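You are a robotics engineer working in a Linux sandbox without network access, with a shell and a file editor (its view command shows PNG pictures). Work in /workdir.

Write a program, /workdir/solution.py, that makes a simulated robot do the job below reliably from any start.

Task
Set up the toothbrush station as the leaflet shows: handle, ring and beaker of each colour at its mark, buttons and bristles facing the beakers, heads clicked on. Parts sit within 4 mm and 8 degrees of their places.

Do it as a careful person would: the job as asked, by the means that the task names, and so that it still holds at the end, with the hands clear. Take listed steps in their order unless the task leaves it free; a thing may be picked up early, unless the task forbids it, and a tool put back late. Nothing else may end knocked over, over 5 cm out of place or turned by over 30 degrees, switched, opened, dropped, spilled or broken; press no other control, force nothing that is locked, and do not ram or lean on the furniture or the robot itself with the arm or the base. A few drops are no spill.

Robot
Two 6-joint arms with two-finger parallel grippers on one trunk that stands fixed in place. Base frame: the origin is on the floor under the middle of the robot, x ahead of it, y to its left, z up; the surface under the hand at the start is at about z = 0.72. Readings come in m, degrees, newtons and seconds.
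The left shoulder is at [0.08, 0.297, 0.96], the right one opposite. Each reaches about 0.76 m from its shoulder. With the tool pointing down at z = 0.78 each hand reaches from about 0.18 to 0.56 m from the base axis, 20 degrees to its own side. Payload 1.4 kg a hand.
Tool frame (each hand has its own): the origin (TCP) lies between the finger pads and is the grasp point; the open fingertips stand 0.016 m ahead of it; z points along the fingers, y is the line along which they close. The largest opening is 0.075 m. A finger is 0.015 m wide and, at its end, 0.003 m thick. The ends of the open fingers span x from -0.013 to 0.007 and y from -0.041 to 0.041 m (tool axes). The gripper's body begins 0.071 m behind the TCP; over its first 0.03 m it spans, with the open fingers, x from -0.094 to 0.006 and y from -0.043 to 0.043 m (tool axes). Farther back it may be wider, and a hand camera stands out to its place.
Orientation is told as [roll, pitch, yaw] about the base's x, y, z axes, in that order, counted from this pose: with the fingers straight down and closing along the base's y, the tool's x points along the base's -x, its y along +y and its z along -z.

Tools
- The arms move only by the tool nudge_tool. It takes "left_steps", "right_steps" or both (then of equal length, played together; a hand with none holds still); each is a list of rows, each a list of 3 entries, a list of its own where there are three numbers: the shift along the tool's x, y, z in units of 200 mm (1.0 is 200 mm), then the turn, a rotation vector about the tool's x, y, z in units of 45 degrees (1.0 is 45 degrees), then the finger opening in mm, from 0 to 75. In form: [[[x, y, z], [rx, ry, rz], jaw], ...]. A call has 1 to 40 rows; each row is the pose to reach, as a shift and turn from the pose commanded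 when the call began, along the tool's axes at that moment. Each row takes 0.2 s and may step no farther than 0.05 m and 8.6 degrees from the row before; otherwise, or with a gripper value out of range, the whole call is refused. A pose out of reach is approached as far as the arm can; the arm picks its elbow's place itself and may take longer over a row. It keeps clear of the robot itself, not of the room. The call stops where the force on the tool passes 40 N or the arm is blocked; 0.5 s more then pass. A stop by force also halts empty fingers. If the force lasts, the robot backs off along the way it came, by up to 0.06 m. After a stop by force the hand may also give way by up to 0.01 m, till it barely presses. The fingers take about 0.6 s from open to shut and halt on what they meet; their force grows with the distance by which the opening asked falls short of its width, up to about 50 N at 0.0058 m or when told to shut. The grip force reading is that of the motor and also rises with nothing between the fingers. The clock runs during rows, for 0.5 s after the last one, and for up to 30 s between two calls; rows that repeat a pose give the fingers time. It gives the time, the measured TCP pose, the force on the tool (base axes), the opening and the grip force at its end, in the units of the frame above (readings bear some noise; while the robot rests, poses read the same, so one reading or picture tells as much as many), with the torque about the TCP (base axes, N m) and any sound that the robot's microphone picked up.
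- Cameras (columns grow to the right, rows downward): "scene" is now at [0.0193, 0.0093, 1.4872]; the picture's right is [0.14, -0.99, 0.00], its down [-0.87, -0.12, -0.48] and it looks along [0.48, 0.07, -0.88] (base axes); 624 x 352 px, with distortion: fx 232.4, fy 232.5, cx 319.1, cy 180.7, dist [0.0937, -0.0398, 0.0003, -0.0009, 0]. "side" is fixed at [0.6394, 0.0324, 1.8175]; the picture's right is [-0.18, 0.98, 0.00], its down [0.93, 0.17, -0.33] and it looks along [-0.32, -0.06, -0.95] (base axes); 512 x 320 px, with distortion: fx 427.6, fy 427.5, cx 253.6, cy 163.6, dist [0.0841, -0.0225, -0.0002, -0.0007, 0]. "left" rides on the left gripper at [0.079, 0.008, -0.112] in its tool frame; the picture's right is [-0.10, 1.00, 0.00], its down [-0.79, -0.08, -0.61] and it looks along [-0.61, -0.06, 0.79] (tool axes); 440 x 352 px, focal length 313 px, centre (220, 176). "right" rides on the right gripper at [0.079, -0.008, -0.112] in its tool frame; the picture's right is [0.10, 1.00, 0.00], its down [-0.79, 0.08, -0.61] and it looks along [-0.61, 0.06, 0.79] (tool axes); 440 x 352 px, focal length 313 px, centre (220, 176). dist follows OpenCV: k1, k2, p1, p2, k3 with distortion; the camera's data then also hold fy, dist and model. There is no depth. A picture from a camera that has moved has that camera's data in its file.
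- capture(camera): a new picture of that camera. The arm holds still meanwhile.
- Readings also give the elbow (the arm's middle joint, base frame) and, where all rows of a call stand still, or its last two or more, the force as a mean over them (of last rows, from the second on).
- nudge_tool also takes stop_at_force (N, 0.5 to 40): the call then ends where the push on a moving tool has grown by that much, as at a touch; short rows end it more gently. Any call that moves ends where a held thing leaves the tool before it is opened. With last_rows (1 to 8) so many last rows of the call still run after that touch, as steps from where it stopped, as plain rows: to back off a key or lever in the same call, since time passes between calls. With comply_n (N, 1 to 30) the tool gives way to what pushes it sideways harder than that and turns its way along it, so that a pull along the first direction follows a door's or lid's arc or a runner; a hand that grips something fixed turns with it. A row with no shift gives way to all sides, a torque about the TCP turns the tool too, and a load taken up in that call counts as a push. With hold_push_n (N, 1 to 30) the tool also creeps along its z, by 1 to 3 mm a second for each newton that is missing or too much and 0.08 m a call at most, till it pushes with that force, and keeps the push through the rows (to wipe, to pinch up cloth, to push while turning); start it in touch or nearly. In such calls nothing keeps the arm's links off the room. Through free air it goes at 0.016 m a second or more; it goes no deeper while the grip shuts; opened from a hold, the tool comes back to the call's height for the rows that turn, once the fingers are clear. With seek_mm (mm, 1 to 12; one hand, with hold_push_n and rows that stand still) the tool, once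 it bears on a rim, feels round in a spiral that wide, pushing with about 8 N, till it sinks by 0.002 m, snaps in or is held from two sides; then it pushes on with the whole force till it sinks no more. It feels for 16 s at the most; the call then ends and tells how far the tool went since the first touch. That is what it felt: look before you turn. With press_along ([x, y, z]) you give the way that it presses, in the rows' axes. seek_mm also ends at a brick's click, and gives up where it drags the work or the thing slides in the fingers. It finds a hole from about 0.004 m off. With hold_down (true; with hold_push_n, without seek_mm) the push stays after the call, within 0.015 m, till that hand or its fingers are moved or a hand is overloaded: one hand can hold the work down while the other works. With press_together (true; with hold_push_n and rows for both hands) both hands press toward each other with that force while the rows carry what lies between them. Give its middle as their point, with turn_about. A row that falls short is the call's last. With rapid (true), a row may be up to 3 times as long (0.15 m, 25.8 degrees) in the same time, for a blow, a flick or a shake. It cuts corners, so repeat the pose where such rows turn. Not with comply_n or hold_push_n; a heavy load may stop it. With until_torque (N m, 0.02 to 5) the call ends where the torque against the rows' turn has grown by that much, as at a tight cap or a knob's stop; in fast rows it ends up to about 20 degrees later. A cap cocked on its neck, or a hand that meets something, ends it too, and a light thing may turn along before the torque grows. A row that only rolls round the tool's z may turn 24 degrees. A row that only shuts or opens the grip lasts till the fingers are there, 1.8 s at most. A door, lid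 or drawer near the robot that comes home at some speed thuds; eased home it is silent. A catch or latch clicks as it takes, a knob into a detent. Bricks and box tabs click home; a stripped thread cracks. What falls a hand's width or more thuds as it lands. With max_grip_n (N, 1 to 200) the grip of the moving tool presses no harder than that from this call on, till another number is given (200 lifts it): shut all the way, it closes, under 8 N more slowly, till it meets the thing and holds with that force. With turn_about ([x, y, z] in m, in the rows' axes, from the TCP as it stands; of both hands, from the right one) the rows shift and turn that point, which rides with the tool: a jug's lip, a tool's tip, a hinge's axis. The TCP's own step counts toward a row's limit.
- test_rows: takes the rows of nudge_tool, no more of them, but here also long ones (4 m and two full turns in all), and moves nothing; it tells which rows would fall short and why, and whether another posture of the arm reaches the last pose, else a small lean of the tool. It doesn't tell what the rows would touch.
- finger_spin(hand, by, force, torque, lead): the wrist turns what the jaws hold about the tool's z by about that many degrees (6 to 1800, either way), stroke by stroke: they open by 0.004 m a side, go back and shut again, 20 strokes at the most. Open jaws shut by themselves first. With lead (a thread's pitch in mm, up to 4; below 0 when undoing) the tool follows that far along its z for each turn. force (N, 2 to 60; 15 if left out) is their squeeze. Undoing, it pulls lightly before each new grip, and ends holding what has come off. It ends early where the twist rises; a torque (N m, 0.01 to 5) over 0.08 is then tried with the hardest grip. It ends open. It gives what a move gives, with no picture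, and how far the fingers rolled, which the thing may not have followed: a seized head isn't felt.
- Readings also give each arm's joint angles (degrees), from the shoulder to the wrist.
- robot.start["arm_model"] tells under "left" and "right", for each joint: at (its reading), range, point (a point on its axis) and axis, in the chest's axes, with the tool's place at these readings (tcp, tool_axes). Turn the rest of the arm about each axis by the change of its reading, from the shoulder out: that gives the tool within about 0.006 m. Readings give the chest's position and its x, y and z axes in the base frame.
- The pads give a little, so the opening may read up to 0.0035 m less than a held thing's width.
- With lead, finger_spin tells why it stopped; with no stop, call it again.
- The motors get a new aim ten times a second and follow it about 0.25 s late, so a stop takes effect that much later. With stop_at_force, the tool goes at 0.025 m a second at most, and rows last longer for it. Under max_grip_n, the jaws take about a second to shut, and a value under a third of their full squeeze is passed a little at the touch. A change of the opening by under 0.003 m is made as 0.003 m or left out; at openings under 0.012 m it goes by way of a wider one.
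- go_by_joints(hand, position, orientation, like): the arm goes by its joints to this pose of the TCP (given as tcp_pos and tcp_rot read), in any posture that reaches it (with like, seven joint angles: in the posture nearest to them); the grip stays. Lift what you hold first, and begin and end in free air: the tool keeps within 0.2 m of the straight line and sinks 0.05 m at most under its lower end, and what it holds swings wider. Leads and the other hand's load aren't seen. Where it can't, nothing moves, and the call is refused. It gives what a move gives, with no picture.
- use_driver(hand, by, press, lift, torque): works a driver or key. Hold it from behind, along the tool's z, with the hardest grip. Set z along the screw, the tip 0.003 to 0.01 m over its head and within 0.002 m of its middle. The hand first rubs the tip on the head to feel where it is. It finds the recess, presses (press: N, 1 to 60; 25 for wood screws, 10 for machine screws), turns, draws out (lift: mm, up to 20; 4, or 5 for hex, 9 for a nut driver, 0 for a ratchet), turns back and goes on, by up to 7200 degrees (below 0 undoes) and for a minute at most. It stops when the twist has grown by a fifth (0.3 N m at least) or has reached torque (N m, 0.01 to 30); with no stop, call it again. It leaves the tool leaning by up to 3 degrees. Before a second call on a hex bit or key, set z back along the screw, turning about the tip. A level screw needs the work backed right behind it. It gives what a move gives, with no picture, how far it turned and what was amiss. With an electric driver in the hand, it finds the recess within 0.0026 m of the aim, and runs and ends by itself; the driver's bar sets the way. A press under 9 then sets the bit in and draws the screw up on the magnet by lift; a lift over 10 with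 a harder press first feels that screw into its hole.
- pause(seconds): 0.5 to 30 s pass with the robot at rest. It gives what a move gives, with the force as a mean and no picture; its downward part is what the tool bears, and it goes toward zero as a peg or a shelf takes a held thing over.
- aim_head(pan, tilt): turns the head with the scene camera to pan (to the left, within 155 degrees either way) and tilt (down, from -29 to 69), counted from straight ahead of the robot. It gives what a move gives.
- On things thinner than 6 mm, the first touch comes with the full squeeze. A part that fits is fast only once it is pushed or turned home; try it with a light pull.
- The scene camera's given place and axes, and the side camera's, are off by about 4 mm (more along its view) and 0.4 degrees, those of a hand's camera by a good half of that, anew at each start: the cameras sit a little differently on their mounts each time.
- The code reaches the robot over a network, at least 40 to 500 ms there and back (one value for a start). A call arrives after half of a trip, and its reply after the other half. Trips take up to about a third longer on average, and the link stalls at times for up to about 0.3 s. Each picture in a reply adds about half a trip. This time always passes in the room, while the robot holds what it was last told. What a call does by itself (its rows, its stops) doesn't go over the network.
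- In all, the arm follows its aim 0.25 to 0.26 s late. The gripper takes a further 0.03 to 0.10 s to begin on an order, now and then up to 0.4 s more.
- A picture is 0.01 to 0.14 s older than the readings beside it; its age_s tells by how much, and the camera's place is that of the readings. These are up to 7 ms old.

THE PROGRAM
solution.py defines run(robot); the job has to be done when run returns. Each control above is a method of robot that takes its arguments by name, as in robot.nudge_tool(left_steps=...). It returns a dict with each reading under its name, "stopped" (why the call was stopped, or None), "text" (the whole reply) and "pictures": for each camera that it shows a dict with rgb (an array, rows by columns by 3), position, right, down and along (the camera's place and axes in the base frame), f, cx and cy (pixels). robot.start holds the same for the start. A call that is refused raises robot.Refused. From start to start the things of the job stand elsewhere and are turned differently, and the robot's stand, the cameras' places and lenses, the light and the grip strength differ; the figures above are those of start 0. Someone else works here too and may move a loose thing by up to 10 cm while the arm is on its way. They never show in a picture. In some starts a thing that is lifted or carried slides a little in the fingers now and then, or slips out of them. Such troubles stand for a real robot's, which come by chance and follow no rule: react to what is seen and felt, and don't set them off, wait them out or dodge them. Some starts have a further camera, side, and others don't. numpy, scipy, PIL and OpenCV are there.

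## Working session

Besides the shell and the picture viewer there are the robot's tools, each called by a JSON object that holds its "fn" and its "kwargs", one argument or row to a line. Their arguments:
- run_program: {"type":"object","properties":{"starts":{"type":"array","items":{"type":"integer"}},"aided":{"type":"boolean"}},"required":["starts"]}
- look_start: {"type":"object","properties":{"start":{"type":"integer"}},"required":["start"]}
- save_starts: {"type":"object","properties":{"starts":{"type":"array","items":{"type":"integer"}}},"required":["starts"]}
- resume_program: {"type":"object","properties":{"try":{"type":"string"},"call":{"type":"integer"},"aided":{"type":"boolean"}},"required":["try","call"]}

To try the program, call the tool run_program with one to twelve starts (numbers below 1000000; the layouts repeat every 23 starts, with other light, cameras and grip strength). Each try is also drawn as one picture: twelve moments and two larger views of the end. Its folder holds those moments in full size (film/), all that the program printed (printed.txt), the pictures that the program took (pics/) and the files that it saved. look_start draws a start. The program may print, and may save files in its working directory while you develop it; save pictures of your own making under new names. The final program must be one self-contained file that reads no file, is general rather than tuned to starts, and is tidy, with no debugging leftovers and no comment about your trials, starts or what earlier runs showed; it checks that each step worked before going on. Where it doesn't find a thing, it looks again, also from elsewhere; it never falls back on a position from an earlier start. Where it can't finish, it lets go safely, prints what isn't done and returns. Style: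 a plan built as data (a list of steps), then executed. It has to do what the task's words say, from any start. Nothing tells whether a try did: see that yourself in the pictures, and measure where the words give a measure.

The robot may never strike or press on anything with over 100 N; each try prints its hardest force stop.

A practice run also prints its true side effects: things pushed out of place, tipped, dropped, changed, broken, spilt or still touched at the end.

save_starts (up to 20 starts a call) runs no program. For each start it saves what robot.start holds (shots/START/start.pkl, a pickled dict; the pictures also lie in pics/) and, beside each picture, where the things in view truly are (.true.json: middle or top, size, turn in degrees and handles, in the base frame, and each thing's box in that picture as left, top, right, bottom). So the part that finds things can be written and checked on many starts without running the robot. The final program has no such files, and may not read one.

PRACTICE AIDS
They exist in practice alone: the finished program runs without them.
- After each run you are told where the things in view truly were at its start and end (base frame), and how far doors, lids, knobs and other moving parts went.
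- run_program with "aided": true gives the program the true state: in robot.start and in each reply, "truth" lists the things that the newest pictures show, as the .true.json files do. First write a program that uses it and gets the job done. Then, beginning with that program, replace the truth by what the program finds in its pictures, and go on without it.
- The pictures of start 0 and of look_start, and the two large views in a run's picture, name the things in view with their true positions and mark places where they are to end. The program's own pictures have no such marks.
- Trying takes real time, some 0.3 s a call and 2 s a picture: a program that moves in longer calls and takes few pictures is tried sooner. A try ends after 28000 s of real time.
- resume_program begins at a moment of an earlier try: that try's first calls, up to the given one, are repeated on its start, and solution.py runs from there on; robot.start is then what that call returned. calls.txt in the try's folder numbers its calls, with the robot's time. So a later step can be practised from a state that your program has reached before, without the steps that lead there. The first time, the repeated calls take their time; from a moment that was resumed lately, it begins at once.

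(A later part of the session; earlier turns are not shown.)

```bash
cd /workdir && cat patch.py mk.sh s.sh dev.py devlib.py exp6.py pecks.py; cat t18.py; ls runs shots | head -80
```

```text
# ======================= development logging
import pickle, copy, time, traceback
np.set_printoptions(precision=1, suppress=True, linewidth=200)
LOG = dict(views=[], calls=[]); TRUTH = {}; T0 = time.time(); NOTE = ['']
def say(*a): print(*a, flush=True)
class Spy:
    def __init__(s, r): s.r, s.start, s.Refused, s.n = r, r.start, r.Refused, 0
    def __getattr__(s, k):
        def f(**a):
            rep = getattr(s.r, k)(**a); s.n += 1
            for t in rep.get('truth', ()) if isinstance(rep.get('truth', ()), (list, tuple)) else rep['truth']['things']: TRUTH[t['name']] = t
            if k == 'capture': LOG['pic'] = rep['pictures'][a['camera']]
            else:
                LOG['calls'].append((s.n, k, {x: v for x, v in a.items() if 'steps' not in x}, {x: v for x, v in rep.items() if x not in ('pictures', 'truth')}, [arm.command.copy() for arm in CELL[0].arms]))
                if rep.get('stopped'): say(f'   #{s.n} STOPPED', rep['stopped'])
                for w in ('thud', 'click', 'crack', 'sound', 'heard'):
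                    if w in rep['text'].lower(): say(f'   #{s.n} SOUND', [l for l in rep['text'].split('\n') if w in l.lower()]); break
            return rep
        return f
CELL = []
def truth_of(part):
    for n, t in TRUTH.items():
        if part.kind in n and (part.colour in n): return frame([t['centre'][0]*1e3, t['centre'][1]*1e3, t['foot_top_z'][0]*1e3]) @ turn(t['yaw']), t
    return None, None
def snapshot(view):
    return dict(n=CELL[0].robot.n, note=NOTE[0], pic=LOG.get('pic'), cam=view.camera.pose.copy(), white=[a.white for a in CELL[0].arms if a.camera is view.camera],
                bodies=[(b.name, b.pose.copy(), getattr(b, 'kind', ''), getattr(b, 'colour', ''), [a.side for a in CELL[0].arms if b is a.palm] + [s for a in CELL[0].arms for f, s in zip(a.fingers, (1, -1)) if f is b], b.parent is view.camera.parent) for b in CELL[0].bodies()])
_init, _look, _observe, _fit, _detect, _overview = Cell.__init__, Cell.look, Cell.observe, Cell.fit, Cell.detect, Cell.overview
def init(self, robot): CELL.append(self); _init(self, Spy(robot))
LINE = []
def fit(self, view, body, extra):
    f = _fit(self, view, body, extra); LOG['fit'] = f; return f
def observe(self, view, body, moved=None):
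    before = body.pose.copy(); fits = []
    def fit2(v, b, e): f = _fit(self, v, b, e); fits.append(f); return f
    self.fit = fit2; r = _observe(self, view, body, moved); del self.fit
    if r is not None:
        s = f"{body.name}{'' if r else ' MISS'} " + '/'.join(f'n{f.count} {f.share:.2f} x{f.surprise:.0f}' for f in fits) + f' d{np.linalg.norm(fits[-1].small[3:]):.1f}'
        LINE.append(s)
    return r
def look(self, arm, *parts):
    flush(); r = _look(self, arm, *parts); LOG['views'].append(snapshot(self.view))
    say(f' #{self.robot.n} v{len(LOG["views"])-1} {arm.name[0].upper()}:', '; '.join(LINE)); LINE.clear(); return r
def flush():
    if LINE: say('    +', '; '.join(LINE)); LINE.clear()
def detect(self, view, part):
    r = _detect(self, view, part); LINE.clear()
    if r:
        t = truth_of(part)[0]; say('    found', part.name, part.pose[:3, 3], round(heading(part.pose)), '' if t is None else f'err {part.pose[:3, 3]-t[:3, 3]}')
        LOG['views'][-1] = snapshot(view)
    return r
def overview(self, *a, **k):
    v = _overview(self, *a, **k); LOG['views'].append(snapshot(v)); t = truth_of(self.base)[0]
    say('overview', self.base.known, self.base.pose[:3, 3], round(heading(self.base.pose)), '' if t is None else f'err {self.base.pose[:3, 3]-t[:3, 3]}'); return v
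Cell.__init__, Cell.look, Cell.observe, Cell.detect, Cell.overview = init, look, observe, detect, overview
_run = run
def run(robot):
    try: _run(robot)
    except Exception: flush(); say(traceback.format_exc()[-1500:])
    finally:
        flush(); LOG.pop('pic', 0); LOG.pop('fit', 0)
        if CELL: LOG['room'] = CELL[0].room
        pickle.dump(LOG, open('log.pkl', 'wb')); say(f'real {time.time()-T0:.0f}s cpu {time.process_time():.0f}s')
QUIET = [False]
_say = say
def say(*a):
    open('say.txt', 'a').write(' '.join(map(str, a)) + '\n')
    if str(a[0]).startswith(('Traceback', 'real')): _say(*a)
_co = carry_out
def carry_out(cell, step):
    NOTE[0] = step.title; return _co(cell, step)
cd /workdir; cat src/[a-z]_*.py $1 patch.py > solution.py; python3 -c "import solution"; python3 -m pyflakes solution.py 2>/dev/null | head
sed 's/  */ /g' /workdir/runs/$1*/say.txt | grep -v "^ File\|~~" | cut -c1-${2:-200}
import pickle,glob,sys,json,time,copy
exec(''.join(open(f).read() for f in sorted(glob.glob('/workdir/src/[a-z]_*.py'))))
from view import grid as tiles
from scipy.spatial import cKDTree
np.set_printoptions(precision=2,suppress=True,linewidth=190)
class Loose:
    sunk=-np.inf
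    def __init__(s,pose,shape=None,name='',parent=None): s.pose,s.shape,s.name,s.parent=pose,shape,name,parent
_sh={}
def shape_for(name,kind,colour,side):
    k=(name,tuple(side))
    if k not in _sh:
        _sh[k]={'base':base_shape,'handle':lambda:handle_shape(colour),'ring':lambda:ring_shape(colour),'beaker':lambda:beaker_shape(colour),'dispenser':lambda:dispenser_shape(colour),'timer':lambda:timer_shape(0),'head':lambda:head_shape(0),
          'finger':lambda:finger_shape(side[0]),'palm':lambda:palm_shape(side[0])}[kind or name]()
    return _sh[k]
def load(run): return pickle.load(open(glob.glob(f'/workdir/runs/{run}*/log.pkl')[0],'rb'))
def restore(s):
    cam=Loose(s['cam'].copy(),parent='tool'); B=[]
    for n,p,k,c,side,own in s['bodies']:
        if n in('finger','palm') and own: b=Fixture(None,None,p.copy(),shape_for(n,k,c,side),n); b.parent=Loose(np.eye(4)); cam.parent=cam.parent if cam.parent!='tool' else b.parent; b.parent=cam.parent
        else: b=Loose(p.copy(),shape_for(n,k,c,side),n)
        b.kind,b.colour=k,c; B.append(b)
    v=View(s['pic'],cam,s['white'][0] if s['white'] else WHITE,B); v.flip=bool(s['white']); return v
def overlay(view,bodies=None,s=2,box=None,label='',wire=False):
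    im=cv2.resize(np.uint8(np.clip(view.rgb*215,0,255))[...,::-1],None,fx=s,fy=s,interpolation=cv2.INTER_CUBIC)
    for b in view.bodies if bodies is None else bodies:
        if all(x.colour is None for x in b.shape.solids):
            if wire:
                for x in b.shape.solids:
                    if (carry(inverse(view.camera.pose)@b.pose,x.points)[:,2]>15).all(): cv2.polylines(im,[cv2.convexHull(np.int32((view.project(b.pose,x.points)+.5)*s))],True,(255,255,0),1)
            continue
        P,N,S,px,o=view.outline(b,b.pose)
        if not len(P): continue
        e,sure,_=view.find_edges(S,px,o,2.5)
        for p,q,w in zip(px,e,sure):
            c=np.int32((p+.5)*s); im[c[1]-(s>2):c[1]+1+(s>1),c[0]-(s>2):c[0]+1+(s>1)]=(0,0,255) if w<.3 or np.linalg.norm(p-q)>1 else (0,255,0)
    if box is not None: im=im[max(0,box[1])*s:box[3]*s,max(0,box[0])*s:box[2]*s]
    if view.flip: im=im[::-1,::-1]
    im=np.ascontiguousarray(im); cv2.putText(im,label,(3,14),0,.5,(0,255,255),1); return im
def around(view,b,w=50,h=None):
    c=np.int32(view.project(b.pose,b.shape.centre[None])[0]); h=h or w; return c[0]-w,c[1]-h,c[0]+w,c[1]+h
def fitdims(items,build,D,free,iters=7,loose=sigmas(1,2,1.5,1.5),sig=1.5,dil=.15,keep=False):
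    D=dict(D); homes=[b.pose.copy() for v,b in items]
    for it in range(iters):
        A=np.eye(len(free))/sig**2; g=np.zeros(len(free)); cache={}; shares=[]; rms=[]
        for (v,b),home in zip(items,homes):
            if b.colour not in cache: cache[b.colour]=[build(b.colour,D)]+[build(b.colour,{**D,k:D[k]+.05}) for k in free]
            shapes=cache[b.colour]; b.shape=shapes[0]; g0=np.zeros(6)
            if keep: g0=between(home,b.pose); b.pose=home
            f=v.track(b,g0,np.diag(loose**2)); shares.append(f.share)
            if f.count<15: continue
            b.pose=b.pose@motion(f.small)
            P,N,S,px,o=v.outline(b,b.pose,2.); e,sure,_=v.find_edges(S,px,o,3.5 if it<3 else 2.); r=dot(e-px,o)
            idx=np.array([shapes[0].solids.index(s) for s in S]); res=[]
            for sh in shapes:
                Pc,Nc,Sc=v.contour(Loose(b.pose,sh),b.pose,.5); ic=np.array([sh.solids.index(s) for s in Sc]); pc=v.project(b.pose,Pc)
                oc=unit((Nc@(inverse(v.camera.pose)@b.pose)[:3,:3].T)[:,:2])
                _,j=cKDTree(np.c_[pc,ic*1e3,oc*3]).query(np.c_[px,idx*1e3,o*3]); res.append(dot(pc[j]-px,oc[j]))
            JD=np.clip((np.array(res[1:])-res[0]).T/.05,-6,6)
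            rel=inverse(v.camera.pose)@b.pose; gain=v.focal/carry(rel,P)[:,2]/np.linalg.norm((N@rel[:3,:3].T)[:,:2],axis=1)
            J=np.c_[gain[:,None]*np.c_[np.cross(P,N),N],np.ones(len(P))]; w=sure/(1+(r/(1.5 if it<3 else .6))**2)/.5**2
            H=np.linalg.inv(J.T@(J*w[:,None])+np.diag(1/np.r_[loose,dil]**2)); B=J.T@(JD*w[:,None])
            A+=JD.T@(JD*w[:,None])-B.T@H@B; g+=JD.T@(w*r)-B.T@H@(J.T@(w*r))
            if (sure>.3).any(): rms.append(np.median(abs(r[sure>.3])))
        d=np.linalg.solve(A,g)
        for k,x in zip(free,d): D[k]+=x
    sd=np.sqrt(np.diag(np.linalg.inv(A)))
    print(' '.join(f'{k}={D[k]:.2f}±{s:.2f}' for k,s in zip(free,sd)),'| share',np.round(np.mean(shares),2),'med',np.round(np.mean(rms),2),len(items))
    return D
def gather(runs,kind,far=260,least=30,share=.45,racks=False,wide=sigmas(1,8,4,2),when=lambda s:True):
    items=[]
    for run in runs:
        for s in load(run)['views'][1:]:
            if not when(s) or not s['white']: continue
            v=restore(s)
            for b in list(v.bodies):
                if b.kind!=kind or np.linalg.norm(b.pose[:3,3]-v.camera.pose[:3,3])>far: continue
                if not v.within(v.project(b.pose,b.shape.centre[None]),20).all(): continue
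                D=np.diag(wide**2); f=v.track(b,v.search(b,D),D)
                if f.count>=least and f.share>share:
                    b.pose=b.pose@motion(f.small); items.append((v,b))
                    if racks: b.sunk=22
    return items
def sheet(items,n=6,s=2,w=65,h=115,cols=6):
    cv2.imwrite('v/a.png',tiles([overlay(v,[b],s=s,box=around(v,b,w,h)) for v,b in items[::max(1,len(items)//n)][:n]],cols))
if __name__=='__main__':
    # run columns scale views...
    L=load(sys.argv[1]); ims=[]
    for a in sys.argv[4:]:
        k,*r=a.split(':'); v=restore(L['views'][int(k)]); bx=None
        if r: bx=around(v,[b for b in v.bodies if r[0] in b.name][0],*map(int,r[1:]))
        ims.append(overlay(v,s=int(sys.argv[3]),box=bx,label='v'+k,wire=True))
    cv2.imwrite('v/a.png',tiles(ims,int(sys.argv[2])))
import pickle
LOG=[]
class Arm:
    def __init__(s,robot,h):
        s.robot,s.h=robot,h; s.take(robot.start); s.cp,s.cR=s.p.copy(),s.R.copy(); s.jaw=75
    def take(s,r):
        h=s.h; s.r=r; s.p=np.array(r[h+'_tcp_pos']); s.R=rpy(*r[h+'_tcp_rot']); s.q=np.array(r[h+'_joint angles']); s.F=np.array(r[h+'_contact_force'])
    def rec(s,tag,r):
        s.take(r); LOG.append(dict(tag=tag,h=s.h,cp=s.cp.copy(),cR=s.cR.copy(),r=r)); return r
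    def go(s,p,R):
        r=s.robot.go_by_joints(hand=s.h,position=[float(x) for x in p],orientation=[float(x) for x in to_rpy(R)])
        s.cp,s.cR=np.array(p,float),R; return s.rec('go',r)
    def rows(s,poses,tag='rows',**kw):
        rows=[[ [float(x) for x in s.cR.T@(p-s.cp)/.2],[float(x) for x in Rot.from_matrix(s.cR.T@R).as_rotvec(degrees=True)/45],float(s.jaw)] for p,R in poses]
        r=s.robot.nudge_tool(**{s.h+'_steps':rows},**kw)
        s.cp,s.cR=np.array(poses[-1][0],float),poses[-1][1]
        if r['stopped']: print('STOP',r['stopped'])
        return s.rec(tag,r)
    def line(s,p,R=None,step=.03,hold=0,tag='line',**kw):
        R=s.cR if R is None else R; p=np.array(p,float)
        rv=Rot.from_matrix(s.cR.T@R).as_rotvec()
        n=int(max(1,np.ceil(np.linalg.norm(p-s.cp)/step),np.ceil(np.degrees(np.linalg.norm(rv))/7)))
        P=[(s.cp+(p-s.cp)*k/n,s.cR@Rot.from_rotvec(rv*k/n).as_matrix()) for k in range(1,n+1)]
        return s.rows(P+[P[-1]]*hold,tag,**kw)
    def grip(s,jaw,**kw):
        s.jaw=jaw; return s.rows([(s.cp,s.cR)],'grip',**kw)
    def cap(s,tag='cap'):
        r=s.robot.capture(camera=s.h); LOG.append(dict(tag=tag,h=s.h,cp=s.cp.copy(),cR=s.cR.copy(),r=s.r,pic=r['pictures'][s.h],truth=r.get('truth'))); return r
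    def show(s,t=''):
        r=s.r;h=s.h
        print(t,np.round(s.p*1000,1),r[h+'_tcp_rot'],'err',np.round((s.p-s.cp)*1000,1),'F',s.F,'w',r[h+'_width'],r[h+'_finger_force'],r['stopped'],r.get('sound',''))
LIM=np.array([[-148,173],[-88,118],[-1,1],[20,175],[-86,86],[4,176],[-116,116]])
def ok(h,p,R):
    a=ik(h,np.array(p),R)
    return a is not None and (a[0]>=LIM[:,0]).all() and (a[0]<=LIM[:,1]).all()
CAMP={'left':np.array([.079,.008,-.112]),'right':np.array([.079,-.008,-.112])}
def look_pose(target,dist,yaw,pitch,h,up=14):
    R=rpy(0,-pitch,yaw); a=np.radians(37.6-up); d=R@np.array([-np.sin(a),0,np.cos(a)])
    return np.array(target)-dist*d-R@CAMP[h],R
def truth(r,name):
    for t in r['truth']:
        if name in t['name']: return t
def dump(): pickle.dump(LOG,open('log.pkl','wb'))


def run(robot):
    cell = Cell(robot); arm = cell.arms[0]
    for a in cell.arms: a.park()
    tip = np.array([0, 0, 14.]); spot = hand_pose((420, -100, TABLE + 40), -45, 44)
    def rep(tag, r):
        w = between(arm.tool.reading, arm.command)
        say(tag, 'lag', round(np.linalg.norm(w[3:])), round(np.linalg.norm(w[:3]) / DEG, 1), arm.force, arm.pose[:3, 3], r['stopped'], r['text'][-170:].replace('\n', '|') if 'hold' in tag else '')
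    def touch():
        arm.move(shift(z=40) @ spot, pace=25, jaw=0); arm.settle(spot)
        arm.creep(shift(z=-45) @ spot, pace=2.5); rep('touch', dict(stopped=None, text=''))
        g = spot.copy(); g[2, 3] = arm.pose[2, 3]; return g
    for name, forces in (('big', (6, 10, 14, 18, 22, 26)), ('small', np.arange(4, 27, 1.5))):
        g = touch()
        for f in forces:
            r = arm.creep(g, pace=4, force=-f * UP, point=tip); rep(f'{name} {f}', r)
            if r['stopped']: break
        arm.creep(g, pace=6)
    g = touch()
    r = arm.creep(g, pace=4, force=-22 * UP, point=tip); rep('once 22', r)
    arm.creep(g, pace=6)
    g = touch()
    r = arm.creep(g, pace=4, force=-8 * UP, point=tip); rep('pre 8', r)
    for f in (12, 16, 20):
        way = (arm.bent(arm.command, 0, -UP, tip) - arm.command)[:3, 3]
        r = arm.follow([arm.command] * 15, hold_push_n=f, press_along=(unit(way) @ arm.command[:3, :3]).tolist()); rep(f'hold {f}', r)
    say(r['text'])
import sys,glob,re
for f in sorted(glob.glob(f'/workdir/runs/{sys.argv[1]}*/say.txt')):
    out=[]; cur=None
    for l in open(f):
        if l.startswith('== set in'): w=l.split(); cur=w[4][0]+w[5][:4]+('' if w[6]=='0' else w[6]); out.append([cur])
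        if 'peck' in l:
            n=[float(x) for x in re.findall(r'-?\d+\.?\d*',l)]; out[-1].append(f'{n[0]:g},{n[1]:g}>{n[4]:.0f}')
    print(f.split('/')[-2],' | '.join(' '.join(o) for o in out if len(o)>1 and (len(sys.argv)<3 or any(k in o[0] for k in sys.argv[2:]))))
from dev import *
COLOURS['tray']=(204,22,.14,.5,.1,2)
def tray(colour,D):
    w,d,h=D['w'],D['d'],D['h']; t=2.5; z=(D['z0'],h)
    S=[Solid('tray',box((-w+t,w-t),(-d+t,d-t),(0,5)))]
    for s in(-1,1):
        S+=[Solid('tray',box((s*w,s*(w-t)),(-d+3,d-3),z)),Solid('tray',box((-w+3,w-3),(s*d,s*(d-t)),z))]
    S+=[Solid('tray',box((-116,116),(70,110),(5,27)))]
    return Shape(S)
D=dict(w=130,d=145,h=10,z0=0)
items=[]
for run in('021_start0','021_start7','021_start13','021_start3'):
    L=load(run); c=None
    for s in L['views'][5:110]:
        if not s['white']: continue
        v=restore(s)
        H=[b.pose[:3,3] for b in v.bodies if b.kind=='handle']
        if c is None and len(H)==4: c=np.mean(H,0)
        if c is None: continue
        b=Loose(frame((c[0]-90,c[1],720))@turn(-90),tray(0,D),'tray'); b.colour='t'; v.bodies.append(b)
        if np.linalg.norm(v.camera.pose[:3,3]-b.pose[:3,3])>400: continue
        f=v.track(b,np.zeros(6),np.diag(sigmas(.4,.5,2,1.5)**2))
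        if f.count>150 and f.share>.5: items.append((v,b))
print(len(items))
items=items[::max(1,len(items)//24)]
D=fitdims(items,tray,D,['w','d','h','z0'],loose=sigmas(.4,.5,2,1.5),keep=True)
cv2.imwrite('v/a.png',tiles([overlay(v,[b],s=1) for v,b in items[::3]],4))
runs:
002_start1
004_start1
005_start1
006_start1
007_start0
007_start10
008_start0
008_start1
009_start16
009_start18
010_start18
011_start1
012_start0
012_start1
013_start1
014_start0
014_start1
015_start0
016_start0
017_start0
018_start0
018_start23
019_start13
019_start36
020_start0
020_start14
020_start20
021_start0
021_start13
021_start3
021_start7
022_start13

shots:
0
1
10
11
12
13
14
15
16
17
18
19
2
20
21
22
3
4
5
6
7
8
9
```

View /workdir/start0/pics/000_scene.png

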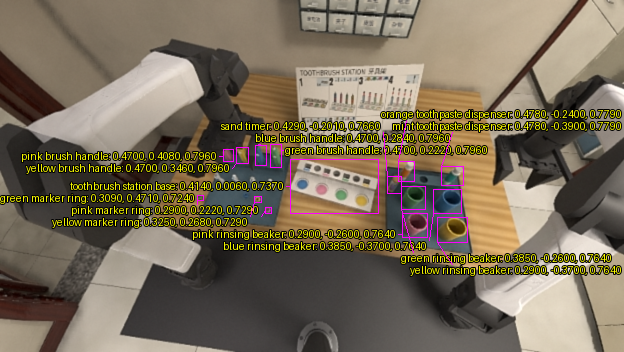

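```bash
cd /workdir && ls runs/021_start0 | head -20; sh s.sh 021_start0 170 | head -230; nproc; cat view.py
```

```text
calls.txt
film
film.png
log.pkl
pics
printed.txt
say.txt
solution.py
== find the base 0 0s
overview True [419. 10.6 720. ] -100 err [5. 4.6 0. ]
 vantage -40.0 320.0 55.0 0.0
 #6 v1 L: base n809 0.93 x1 d12.7
 vantage 8.0 320.0 55.0 0.0
 + finger n101 0.98 x1 d1.5; finger n101 0.98 x2 d0.8
 #8 v2 L: base n837 0.95 x0 d0.7
 vantage 40.0 320.0 55.0 0.0
 + finger n100 0.98 x1 d0.1; finger n101 0.98 x0 d0.1
 #11 v3 R: base n745 0.94 x1 d9.6
 vantage -8.0 320.0 55.0 0.0
 + finger n101 0.99 x1 d1.1; finger n103 0.96 x1 d0.6
 #13 v4 R: base n822 0.94 x0 d0.8
== find the parts 0 29s
 vantage 0.0 340.0 55.0 0.0
 + finger n103 0.98 x0 d0.1; finger n103 0.99 x1 d0.2
 #16 v5 L: base MISS n190 0.53 x9/n191 0.52 x4 d11.2
 found blue handle [475.3 284.4 726. ] -90 err [5.3 0.4 1. ]
 found pink handle [476.4 407.9 726. ] -87 err [ 6.4 -0.1 1. ]
 found green handle [474.5 223.1 725.5] -90 err [4.5 1.1 0.5]
 found yellow handle [477.7 345.5 723.9] -91 err [ 7.7 -0.5 -1.1]
 found blue head [381.1 223.6 724.5] -90 
 vantage 0.0 340.0 55.0 0.0
 #18 v6 L: base n234 0.95 x2 d4.8; blue handle n65 0.95 x0 d0.6; green handle n66 0.89 x0 d0.6; yellow handle n65 0.89 x0 d0.6; blue head n37 0.95 x0 d0.4
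 found blue ring [343.2 313.2 723.7] -95 err [ 7.2 1.2 -1.3]
 found pink ring [296.5 223.3 723.8] -90 err [ 6.5 1.3 -1.2]
 found green ring [315.7 471. 722.8] -87 err [ 6.7 -0. 2.8]
 found yellow ring [332.3 269.2 723.9] -84 err [ 7.3 1.2 -1.1]
 found pink head [381.9 284.8 724.5] -91 
 found green head [382.3 347. 724.5] -90 
 found yellow head [383. 409.3 724.2] -92 
 vantage 0.0 340.0 55.0 0.0
 #21 v7 R: base n150 0.94 x1 d4.2
 found mint dispenser [ 481.5 -390.5 724.4] -89 err [ 3.5 -0.5 -0.6]
 found orange dispenser [ 482.5 -239.3 724.3] -87 err [ 4.5 0.7 -0.7]
 found sand timer [ 432.2 -200.1 724.4] -84 err [ 3.2 0.9 -0.6]
 found blue beaker [ 386.8 -368.9 726.5] -91 err [1.8 1.1 1.5]
 found green beaker [ 387.4 -259.2 726.7] -89 err [2.4 0.8 1.7]
 vantage 0.0 340.0 55.0 0.0
 #23 v8 R: base n267 0.91 x0 d0.6; mint dispenser n23 0.96 x0 d0.4; orange dispenser n53 0.96 x0 d0.2; sand timer n26 1.00 x0 d0.4; blue beaker n56 0.77 x0 d0.3; green be
 found pink beaker [ 292.6 -258.5 726.1] -74 err [2.6 1.5 1.1]
 vantage 0.0 340.0 55.0 0.0
 #25 v9 R: mint dispenser n37 0.97 x0 d0.7; orange dispenser n61 0.95 x0 d0.2
 vantage -16.0 340.0 55.0 0.0
 #27 v10 R: mint dispenser n60 0.93 x1 d1.1; orange dispenser n69 0.96 x1 d0.7; sand timer n23 1.00 x0 d0.2; blue beaker n80 0.99 x1 d0.6; pink beaker n38 1.00 x0 d0.4; g
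 found yellow beaker [ 293.4 -368.7 724. ] -94 err [ 3.4 1.3 -1. ]
== turn the base to the front 0 53s
== set in the blue handle 0 53s
 grasp 72 34 90.0 0.0
 #30 v11 L: blue handle n147 0.93 x2 d1.8
 #33 v12 L: blue handle n197 0.88 x3 d1.5
 miss [-0.5 -0.9 -0.6] width 23.400000000000002 23.799999999823825
 #36 v13 L: blue handle n234 0.91 x2 d2.0
 vantage 64.0 260.0 20.0 0.0
 #38 v14 R: base n599 1.00 x1 d1.7; blue handle n24 0.96 x2 d2.0
 #40 v15 L: base n327 0.99 x3 d2.1; blue handle n218 0.79 x0 d0.1
 #43 v16 L: base n292 1.00 x1 d0.6; blue handle n219 0.89 x0 d0.2
 #45 v17 R: base n574 0.98 x0 d0.1; blue handle n67 0.85 x6 d1.6
 above [ 1.3 1.8 29.2] rot [ 3.3 -3.2 0.3]
 peck [0. 0.] -> [ 0.6 8. 24.3] [-0.9 0.5 3.1]
 #48 v18 R: base n573 0.99 x0 d0.0; blue handle n68 0.88 x3 d0.5
 above [ 1.2 1.1 27.7] rot [ 3.3 -3. -0.1]
 peck [0. 0.] -> [ 1.2 7.3 23.9] [-1.2 1.6 0.6]
 #51 v19 R: base n570 1.00 x0 d0.2; blue handle n68 0.93 x6 d0.5
 above [ 0.8 -0.6 26.5] rot [ 2.7 -3. 0.2]
 peck [ 0. -1.] -> [ 0.4 -0.4 16.9] [-1.3 1.7 -1.2]
 down [-0.4 -0.3 0.8] [ 0.1 -0.2 1.8]
 push 2 [-0.3 -0.5 0.4] [ 0.2 0.1 -0.2] [-0.4 0.5 1.9]
 eased [ 0.2 -0.6 0.7] [-0.1 0.5 -1. ]
 #59 v20 R: base n561 1.00 x0 d0.2; blue handle n99 0.84 x1 d1.1
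 left [-0.1 0.3 0. ] rot [-0. -0.1 0.3]
== set in the pink handle 0 125s
 grasp 72 34 90.0 0.0
 #61 v21 L: pink handle n149 0.93 x1 d0.9
 #64 v22 L: pink handle n194 0.90 x2 d1.1
 miss [ 0.4 -0.3 -0.3] width 23.5 23.799999999823825
 #68 v23 L: pink handle n204 0.78 x2 d1.2
 vantage 64.0 260.0 20.0 0.0
 #70 v24 R: base n711 1.00 x2 d1.3; blue handle n84 0.87 x0 d0.1; pink handle n16 0.81 x1 d1.2
 #72 v25 L: base n424 0.97 x3 d1.6; blue handle n134 0.98 x1 d0.5; pink handle n201 0.82 x0 d0.4
 #75 v26 L: base n424 0.97 x2 d1.1; blue handle n175 0.79 x5 d0.8; pink handle n204 0.80 x0 d0.1
 #77 v27 R: base n641 0.99 x0 d0.1; blue handle n30 0.80 x0 d0.1; pink handle n69 0.97 x1 d0.4
 above [ 1.4 0.5 27.2] rot [ 3. -2.9 -0.2]
 peck [0. 0.] -> [ 1.2 2.1 23.8] [-2.9 0.8 3.1]
 #81 v28 R: base n641 1.00 x0 d0.1; blue handle n31 0.68 x0/n32 0.69 x0 d0.9; pink handle n69 0.93 x1 d0.5
 above [ 1.2 1.9 28.3] rot [ 2.9 -2.9 0.1]
 peck [0. 0.] -> [ 1.2 1.8 23.1] [-4.3 3.3 2.9]
 #84 v29 R: base n641 0.99 x0 d0.0; blue handle n30 0.77 x0 d0.1; pink handle n68 0.97 x0 d0.3
 above [ 0.8 0.3 28.1] rot [ 3. -3. 0.1]
 peck [ 0. -1.] -> [-0. -0.3 15.6] [-1.9 -0.1 -0.4]
 down [-0.5 0.7 0.4] [-2. 1.7 -0.1]
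 push 2 [-0.5 0.2 0.1] [0.1 0.2 0.1] [-0.3 -0.4 1.7]
 eased [-0.4 0.9 0.5] [-0.7 1. 1. ]
 #92 v30 R: base n635 0.99 x1 d0.4; blue handle n28 0.68 x0/n29 0.76 x0 d0.2; pink handle n94 0.94 x0 d0.5
 left [-0.2 0.5 0.2] rot [0.3 0.3 0.7]
== set in the green handle 0 204s
 grasp 72 34 90.0 0.0
 #94 v31 L: base n103 0.65 x1/n76 0.69 x2 d10.7; green handle n151 0.92 x0 d0.5
 #97 v32 L: base MISS n111 0.43 x1/n67 0.54 x19 d32.4; green handle n197 0.89 x2 d0.9
 miss [-0.2 0.2 -0.2] width 23.400000000000002 23.799999999823825
 #101 v33 L: green handle n197 0.82 x1 d1.0
 vantage 64.0 260.0 20.0 0.0
 #103 v34 R: base n574 0.99 x0 d0.4; blue handle n44 0.93 x0 d0.2; pink handle n84 0.92 x0 d0.2; green handle n34 0.97 x0 d0.3
 #105 v35 L: base n420 0.96 x2 d1.1; blue handle n31 1.00 x0 d0.0; pink handle n132 0.98 x1 d0.4; green handle n202 0.86 x0 d0.3
 #108 v36 L: base n393 0.96 x0 d0.4; pink handle n173 0.85 x1 d0.3; green handle n201 0.84 x0 d0.2
 #110 v37 R: base n531 0.98 x0 d0.3; blue handle n30 0.90 x0 d0.2; pink handle n30 0.93 x0 d0.1; green handle n69 0.97 x3 d0.9
 above [ 1.3 0.7 27.9] rot [ 3.1 -3. -0.2]
 peck [0. 0.] -> [ 0.5 0.1 16. ] [-0.2 1.1 0.3]
 down [-0.2 0.1 0.7] [-1.5 0. -0.2]
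 push 2 [ 0.1 -0. 0.1] [ 0.3 -0.1 -0.1] [ 1.2 -0.7 1.7]
 eased [0. 0.4 0.5] [ 0.2 -0.7 -0.3]
 #118 v38 R: base n523 0.98 x0 d0.1; blue handle n29 0.86 x0 d0.1; pink handle n27 0.93 x0 d0.1; green handle n92 0.93 x6 d2.3
 left [0.9 0.1 0.2] rot [ 0. -0.3 0.6]
== set in the yellow handle 0 261s
 grasp 72 34 90.0 0.0
 #120 v39 L: yellow handle n152 0.87 x4 d1.4
 #123 v40 L: yellow handle n192 0.91 x3 d1.3
 miss [ 0.6 0.3 -1. ] width 23.400000000000002 23.799999999823825
 #127 v41 L: yellow handle n202 0.82 x0 d0.4
 vantage 56.0 300.0 28.0 0.0
 #129 v42 R: base n401 0.93 x0 d0.5; blue handle n36 0.83 x0 d0.0; pink handle n42 0.88 x0 d0.1; green handle n72 0.97 x0 d0.2
 #132 v43 L: base n233 0.98 x1 d0.6; pink handle n30 1.00 x0 d0.2; green handle n135 0.98 x2 d1.0; yellow handle n215 0.85 x2 d0.5
 #135 v44 L: base n221 0.95 x1 d0.8; green handle n178 0.69 x7/n175 0.75 x5 d1.6; yellow handle n212 0.83 x1 d0.3
 #137 v45 R: base n372 0.91 x0 d0.1; blue handle n23 0.70 x0/n23 0.74 x0 d0.3; pink handle n24 1.00 x0 d0.1; green handle n25 0.96 x0 d0.3; yellow handle n58 0.98 x4 d1.3
 above [ 2.7 0.6 27.7] rot [ 3.2 -3.1 -0. ]
 peck [0. 0.] -> [-0.7 0.6 15.7] [-1.6 2.4 -0.8]
 down [-0.7 0.3 0.3] [-0.5 0.5 0. ]
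 push 2 [-0.7 -0.3 -0.4] [-0.2 -0. -0.2] [ 0.6 -1.4 1.3]
 eased [-0.6 0.2 0. ] [ 0.3 -0.4 0.3]
 #145 v46 R: base n364 0.91 x0 d0.2; blue handle n23 0.74 x0 d0.0; pink handle n22 0.95 x0 d0.0; green handle n33 0.97 x0 d0.1; yellow handle n70 0.89 x1 d1.1
 left [-1.1 0.3 1. ] rot [ 0.3 -0.2 -1.4]
== set in the blue ring 0 324s
 grasp 2.4 36 60.0 30.0
 #147 v47 L: base n239 0.83 x1 d1.0; blue ring n35 1.00 x0 d0.8
 #150 v48 L: base n158 0.83 x0 d0.4; blue ring n41 0.98 x0 d0.2
 miss [-1.7 -0.2 -0.9] width 17.9 18.90849999981893
 #154 v49 L: base n229 0.88 x0 d0.5; blue ring n38 0.84 x3 d0.2
 vantage 56.0 300.0 12.0 0.0
 #156 v50 R: blue handle n79 0.94 x1 d1.1; pink handle n59 0.85 x0 d0.2
 #158 v51 L: blue handle n109 0.96 x2 d1.1; pink handle n116 0.95 x0 d0.3; green handle n58 0.81 x2 d0.8; blue ring n37 0.86 x1 d0.4
 #161 v52 L: blue handle n88 0.91 x1 d0.7; pink handle n111 0.90 x1 d0.4; blue ring n37 0.86 x0 d0.2
 #163 v53 R: blue handle n78 0.90 x0 d0.1; pink handle n58 0.83 x0 d0.1; blue ring n12 0.67 x1/n12 0.67 x0 d1.8
 above [ 0.5 0.1 28.4] rot [ 0. 0. 29.4]
 peck [0. 0.] -> [ 0.3 0.8 16.9] [0.8 0. 0. ]
 down [-0.5 1.2 -0.1] [-0.9 0.8 1. ]
 push 2 [-0.3 0.7 -0.5] [ 0.2 -0.1 29.5] [-0.7 1. 2.5]
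 eased [-0.3 1.6 0. ] [ 1.5 -0.5 0.7]
 #171 v54 R: blue handle n64 0.92 x0 d0.2; pink handle n57 0.88 x0 d0.2
 #172 v55 L: blue handle n86 0.91 x1 d0.5; pink handle n113 0.83 x1 d0.5; green handle n26 1.00 x0 d0.3; blue ring n13 1.00 x2 d1.6
 left [ 0.5 2.1 -1.2] rot [ 0.4 -0.1 29.2]
== set in the pink ring 0 379s
 grasp 2.4 20 0.0 90.0
 #174 v56 L: base n178 0.79 x1 d1.2; pink ring n35 0.94 x1 d1.2
 #177 v57 L: pink ring n43 1.00 x0 d0.5
 miss [-1.2 -0.2 0.1] width 17.9 18.90849999981893
 #181 v58 L: base n216 0.85 x0 d0.3; pink ring n40 0.97 x0 d0.3
 vantage 64.0 260.0 12.0 0.0
 #183 v59 R: blue handle n44 0.70 x1 d1.1; pink handle n66 0.89 x1 d0.3; green handle n52 0.71 x0 d0.1
 #185 v60 L: base n337 0.99 x1 d0.7; blue handle n85 0.78 x0 d0.2; pink handle n73 0.95 x0 d0.1; green handle n101 0.81 x0 d0.0; yellow handle n87 0.90 x2 d0.8; pink ring
 #188 v61 L: base n126 0.99 x1 d0.9; blue handle n79 0.80 x0 d0.1; pink handle n101 0.91 x1 d0.3; green handle n117 0.83 x1 d0.3; yellow handle n17 1.00 x0 d0.1; pink rin
 #190 v62 R: blue handle n44 0.64 x0/n47 0.68 x2 d1.0; pink handle n77 0.74 x0 d0.1; green handle n51 0.78 x0 d0.3; pink ring n13 1.00 x1 d0.9
 above [ 1.5 -0.3 27.3] rot [-0.3 -0. 90.2]
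 peck [0. 0.] -> [ 0.2 1.1 17. ] [-0.3 0.4 -0.4]
 down [0.8 2.6 7.5] [-0.6 -0.3 2.8]
 push 2 [0.4 3.8 7.3] [ 0.5 -1. 90.2] [-0.1 0.5 4. ]
 push 4 [0.3 2.5 7. ] [ 0.5 -0.8 90.2] [-1.9 -0.2 5.5]
 push 6 [0.4 2. 6.2] [ 0.5 -0.7 90.1] [-2.3 1.2 8.1]
 eased [-0.5 0.7 5.4] [ 0.4 -1. -0.2]
! set in the pink ring the pink ring does not go home #198
== set in the pink ring 1 435s
 vantage 72.0 260.0 12.0 0.0
 #200 v63 R: base n106 1.00 x0 d0.3; blue handle n34 0.91 x0 d0.3; pink handle n56 0.75 x0 d0.1; green handle n51 0.84 x0 d0.1; pink ring n12 0.92 x1 d0.7
 #202 v64 L: base n330 0.99 x1 d0.9; blue handle n88 0.81 x0 d0.2; pink handle n70 0.90 x0 d0.0; green handle n100 0.85 x0 d0.1; yellow handle n79 0.85 x1 d0.1; pink ring
 #205 v65 L: base n120 0.99 x1 d0.6; blue handle n76 0.80 x0 d0.1; pink handle n100 0.97 x0 d0.3; green handle n117 0.84 x0 d0.1; yellow handle n15 1.00 x0 d0.1; pink rin
 #207 v66 R: base n105 1.00 x0 d0.1; blue handle n32 0.94 x1 d0.3; pink handle n56 0.77 x0 d0.2; green handle n51 0.84 x0 d0.1; pink ring n13 0.92 x0 d0.3
 above [-0.3 0.2 29. ] rot [-0.1 0.1 90.3]
 peck [0. 0.] -> [-0.6 1.2 16.8] [ 0.9 -0.2 0.7]
 down [0.4 1.2 0.2] [ 5.6 -3.6 0.6]
 push 2 [-0. 0.9 -0.5] [ 0. -0. 90.2] [-4.1 2.2 2.3]
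 eased [0.6 1.4 0.5] [ 5.7 -3.5 0.5]
 #214 v67 R: base n105 1.00 x0 d0.1; blue handle n34 0.91 x0 d0.3; pink handle n42 0.86 x0 d0.2; green handle n51 0.80 x0 d0.1
 #215 v68 L: base n179 0.99 x2 d1.2; blue handle n89 0.91 x0 d0.1; pink handle n94 0.90 x0 d0.1; green handle n111 0.87 x1 d0.3; yellow handle n25 0.92 x0 d0.1; pink ring
 left [ 0.1 1.3 -1.4] rot [ 0.3 -0.3 90.1]
== set in the green ring 0 463s
 grasp 2.4 20 70.0 10.0
 #217 v69 L: green ring n35 1.00 x3 d4.1
 #220 v70 L: green ring n43 1.00 x1 d0.6
 miss [-0.2 0.3 -0.2] width 17.8 18.90849999981893
 #223 v71 L: green ring n39 0.97 x0 d0.3
 vantage 48.0 260.0 12.0 0.0
 #225 v72 R: base n175 0.91 x1 d1.2; blue handle n62 0.89 x1 d0.3; pink handle n70 0.89 x0 d0.1; green handle n77 0.92 x1 d0.4; yellow handle n55 0.76 x2 d0.4
 #227 v73 L: base n301 0.99 x0 d0.4; blue handle n28 1.00 x0 d0.1; pink handle n90 0.81 x0 d0.1; green handle n70 0.91 x2 d0.6; yellow handle n98 0.85 x1 d0.3; green ring
 #230 v74 L: base n109 0.97 x0 d0.2; pink handle n44 0.75 x1 d0.4; green handle n104 0.88 x0 d0.1; yellow handle n113 0.76 x1 d0.2; green ring n37 0.89 x0 d0.1
 #232 v75 R: base n167 0.90 x0 d0.3; blue handle n62 0.89 x0 d0.2; pink handle n71 0.93 x1 d0.3; green handle n77 0.91 x1 d0.3; yellow handle n51 0.76 x1 d0.3; green ring
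 above [ 0.5 -0.2 27.7] rot [ 0.3 -0. 10.2]
 peck [0. 0.] -> [-0.2 0.2 16.1] [-1.3 -0.4 0.2]
 down [ 0.5 0.6 -0.1] [ 1.1 -0.9 0.4]
 push 2 [-0. 0.6 -0.5] [-0.1 0. 10.1] [-0.3 -0.2 2.3]
 eased [-0.2 0.7 -0.1] [ 0.4 -0.6 0.1]
 #239 v76 R: base n160 0.91 x1 d0.5; blue handle n62 0.89 x0 d0.1; pink handle n71 0.87 x0 d0.1; green handle n63 0.95 x0 d0.2; yellow handle n53 0.75 x0 d0.2
 #240 v77 L: base n167 0.97 x1 d0.7; pink handle n76 0.78 x1 d0.3; green handle n91 0.86 x1 d0.3; yellow handle n105 0.82 x0 d0.1; green ring n16 0.94 x0 d0.4
 left [ 0.3 0.7 -0.5] rot [ 0.3 0.1 10. ]
== set in the yellow ring 0 515s
 grasp 2.4 36 140.0 -50.0
 #242 v78 L: yellow ring n33 1.00 x2 d1.9
 #245 v79 L: yellow ring n40 0.75 x0 d0.4
 miss [-0.8 -2.1 -0.9] width 17.0 18.90849999981893
 #249 v80 L: yellow ring n30 1.00 x7 d2.5
 vantage 72.0 260.0 12.0 0.0
 #251 v81 R: base n215 0.99 x1 d1.3; blue handle n22 0.86 x0 d0.0; pink handle n27 0.93 x0 d0.2; green handle n37 0.89 x1 d0.5; yellow handle n76 0.86 x2 d0.5
 #253 v82 L: pink handle n35 0.89 x0 d0.6; green handle n91 0.95 x1 d0.4; yellow handle n113 0.89 x3 d0.8; yellow ring n30 1.00 x0 d0.2
 #256 v83 L: green handle n48 0.79 x0 d0.5; yellow handle n108 0.82 x2 d0.3; yellow ring n29 0.93 x0 d0.1
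 #258 v84 R: base n217 0.99 x1 d0.6; blue handle n22 0.86 x0 d0.1; pink handle n27 0.96 x1 d0.3; green handle n32 0.94 x1 d0.4; yellow handle n73 0.86 x1 d0.1
 above [-0.1 0.2 28.7] rot [ 0. -0.1 -50. ]
 peck [0. 0.] -> [ 0.4 0.8 16.6] [ 0.5 -1.4 0.3]
 down [0.4 0.4 1.2] [-1.2 2.2 -0.3]
 push 2 [0.2 0.4 0.7] [ 0.2 0.1 -50.1] [-1.5 1. 1.1]
 eased [0.1 0.9 1.3] [ 1.3 -1.9 1.3]
 #265 v85 R: base n218 0.99 x1 d0.3; blue handle n19 0.79 x0 d0.1; pink handle n27 0.93 x1 d0.3; green handle n34 0.94 x0 d0.3; yellow handle n59 0.92 x0 d0.2
 #266 v86 L: green handle n82 0.82 x1 d0.6; yellow handle n90 0.86 x1 d0.5; yellow ring n12 1.00 x1 d1.3
 left [ 0.1 0.8 -1.1] rot [ 0.3 0.1 -50. ]
== set in the blue head 0 566s
 grasp 13 36 90.0 0.0
 #268 v87 L: base n230 0.83 x1 d1.1; blue head n101 0.91 x1 d0.8
 #271 v88 L: base n190 0.85 x1 d0.7; blue head n123 0.96 x2 d0.9
 miss [-0.4 -0.6 -0.9] width 13.299999999999999 14.20640448295228
 #274 v89 L: base n251 0.80 x1 d0.6; blue head n95 0.88 x9 d0.9
 vantage 72.0 260.0 12.0 0.0
 #276 v90 R: blue handle n50 0.84 x2 d0.7; pink handle n28 0.75 x0 d0.2
 #278 v91 L: blue handle n91 0.95 x0 d0.3; pink handle n98 0.93 x0 d0.2; green handle n38 1.00 x0 d0.1; blue head n106 0.89 x1 d0.2
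2
import sys, cv2, numpy as np
def up(p, s=3, box=None):
    im=cv2.imread(p)
    if box: im=im[box[1]:box[3],box[0]:box[2]]
    return cv2.resize(im,None,fx=s,fy=s,interpolation=cv2.INTER_CUBIC)
def grid(ims, n):
    h=max(i.shape[0] for i in ims); w=max(i.shape[1] for i in ims)
    rows=(len(ims)+n-1)//n
    G=np.zeros((rows*h,n*w,3),np.uint8)
    for k,i in enumerate(ims):
        G[k//n*h:k//n*h+i.shape[0],k%n*w:k%n*w+i.shape[1]]=i
    return G
if __name__=='__main__':
    # out n scale files...
    out,n,s=sys.argv[1],int(sys.argv[2]),float(sys.argv[3])
    ims=[]
    for f in sys.argv[4:]:
        box=None
        if ':' in f:
            f,b=f.split(':'); box=[int(x) for x in b.split(',')]
        i=up(f,s,box); cv2.putText(i,f.split('/')[-1][:-4],(3,14),0,.5,(0,255,255),1); ims.append(i)
    cv2.imwrite(out,grid(ims,n))
```

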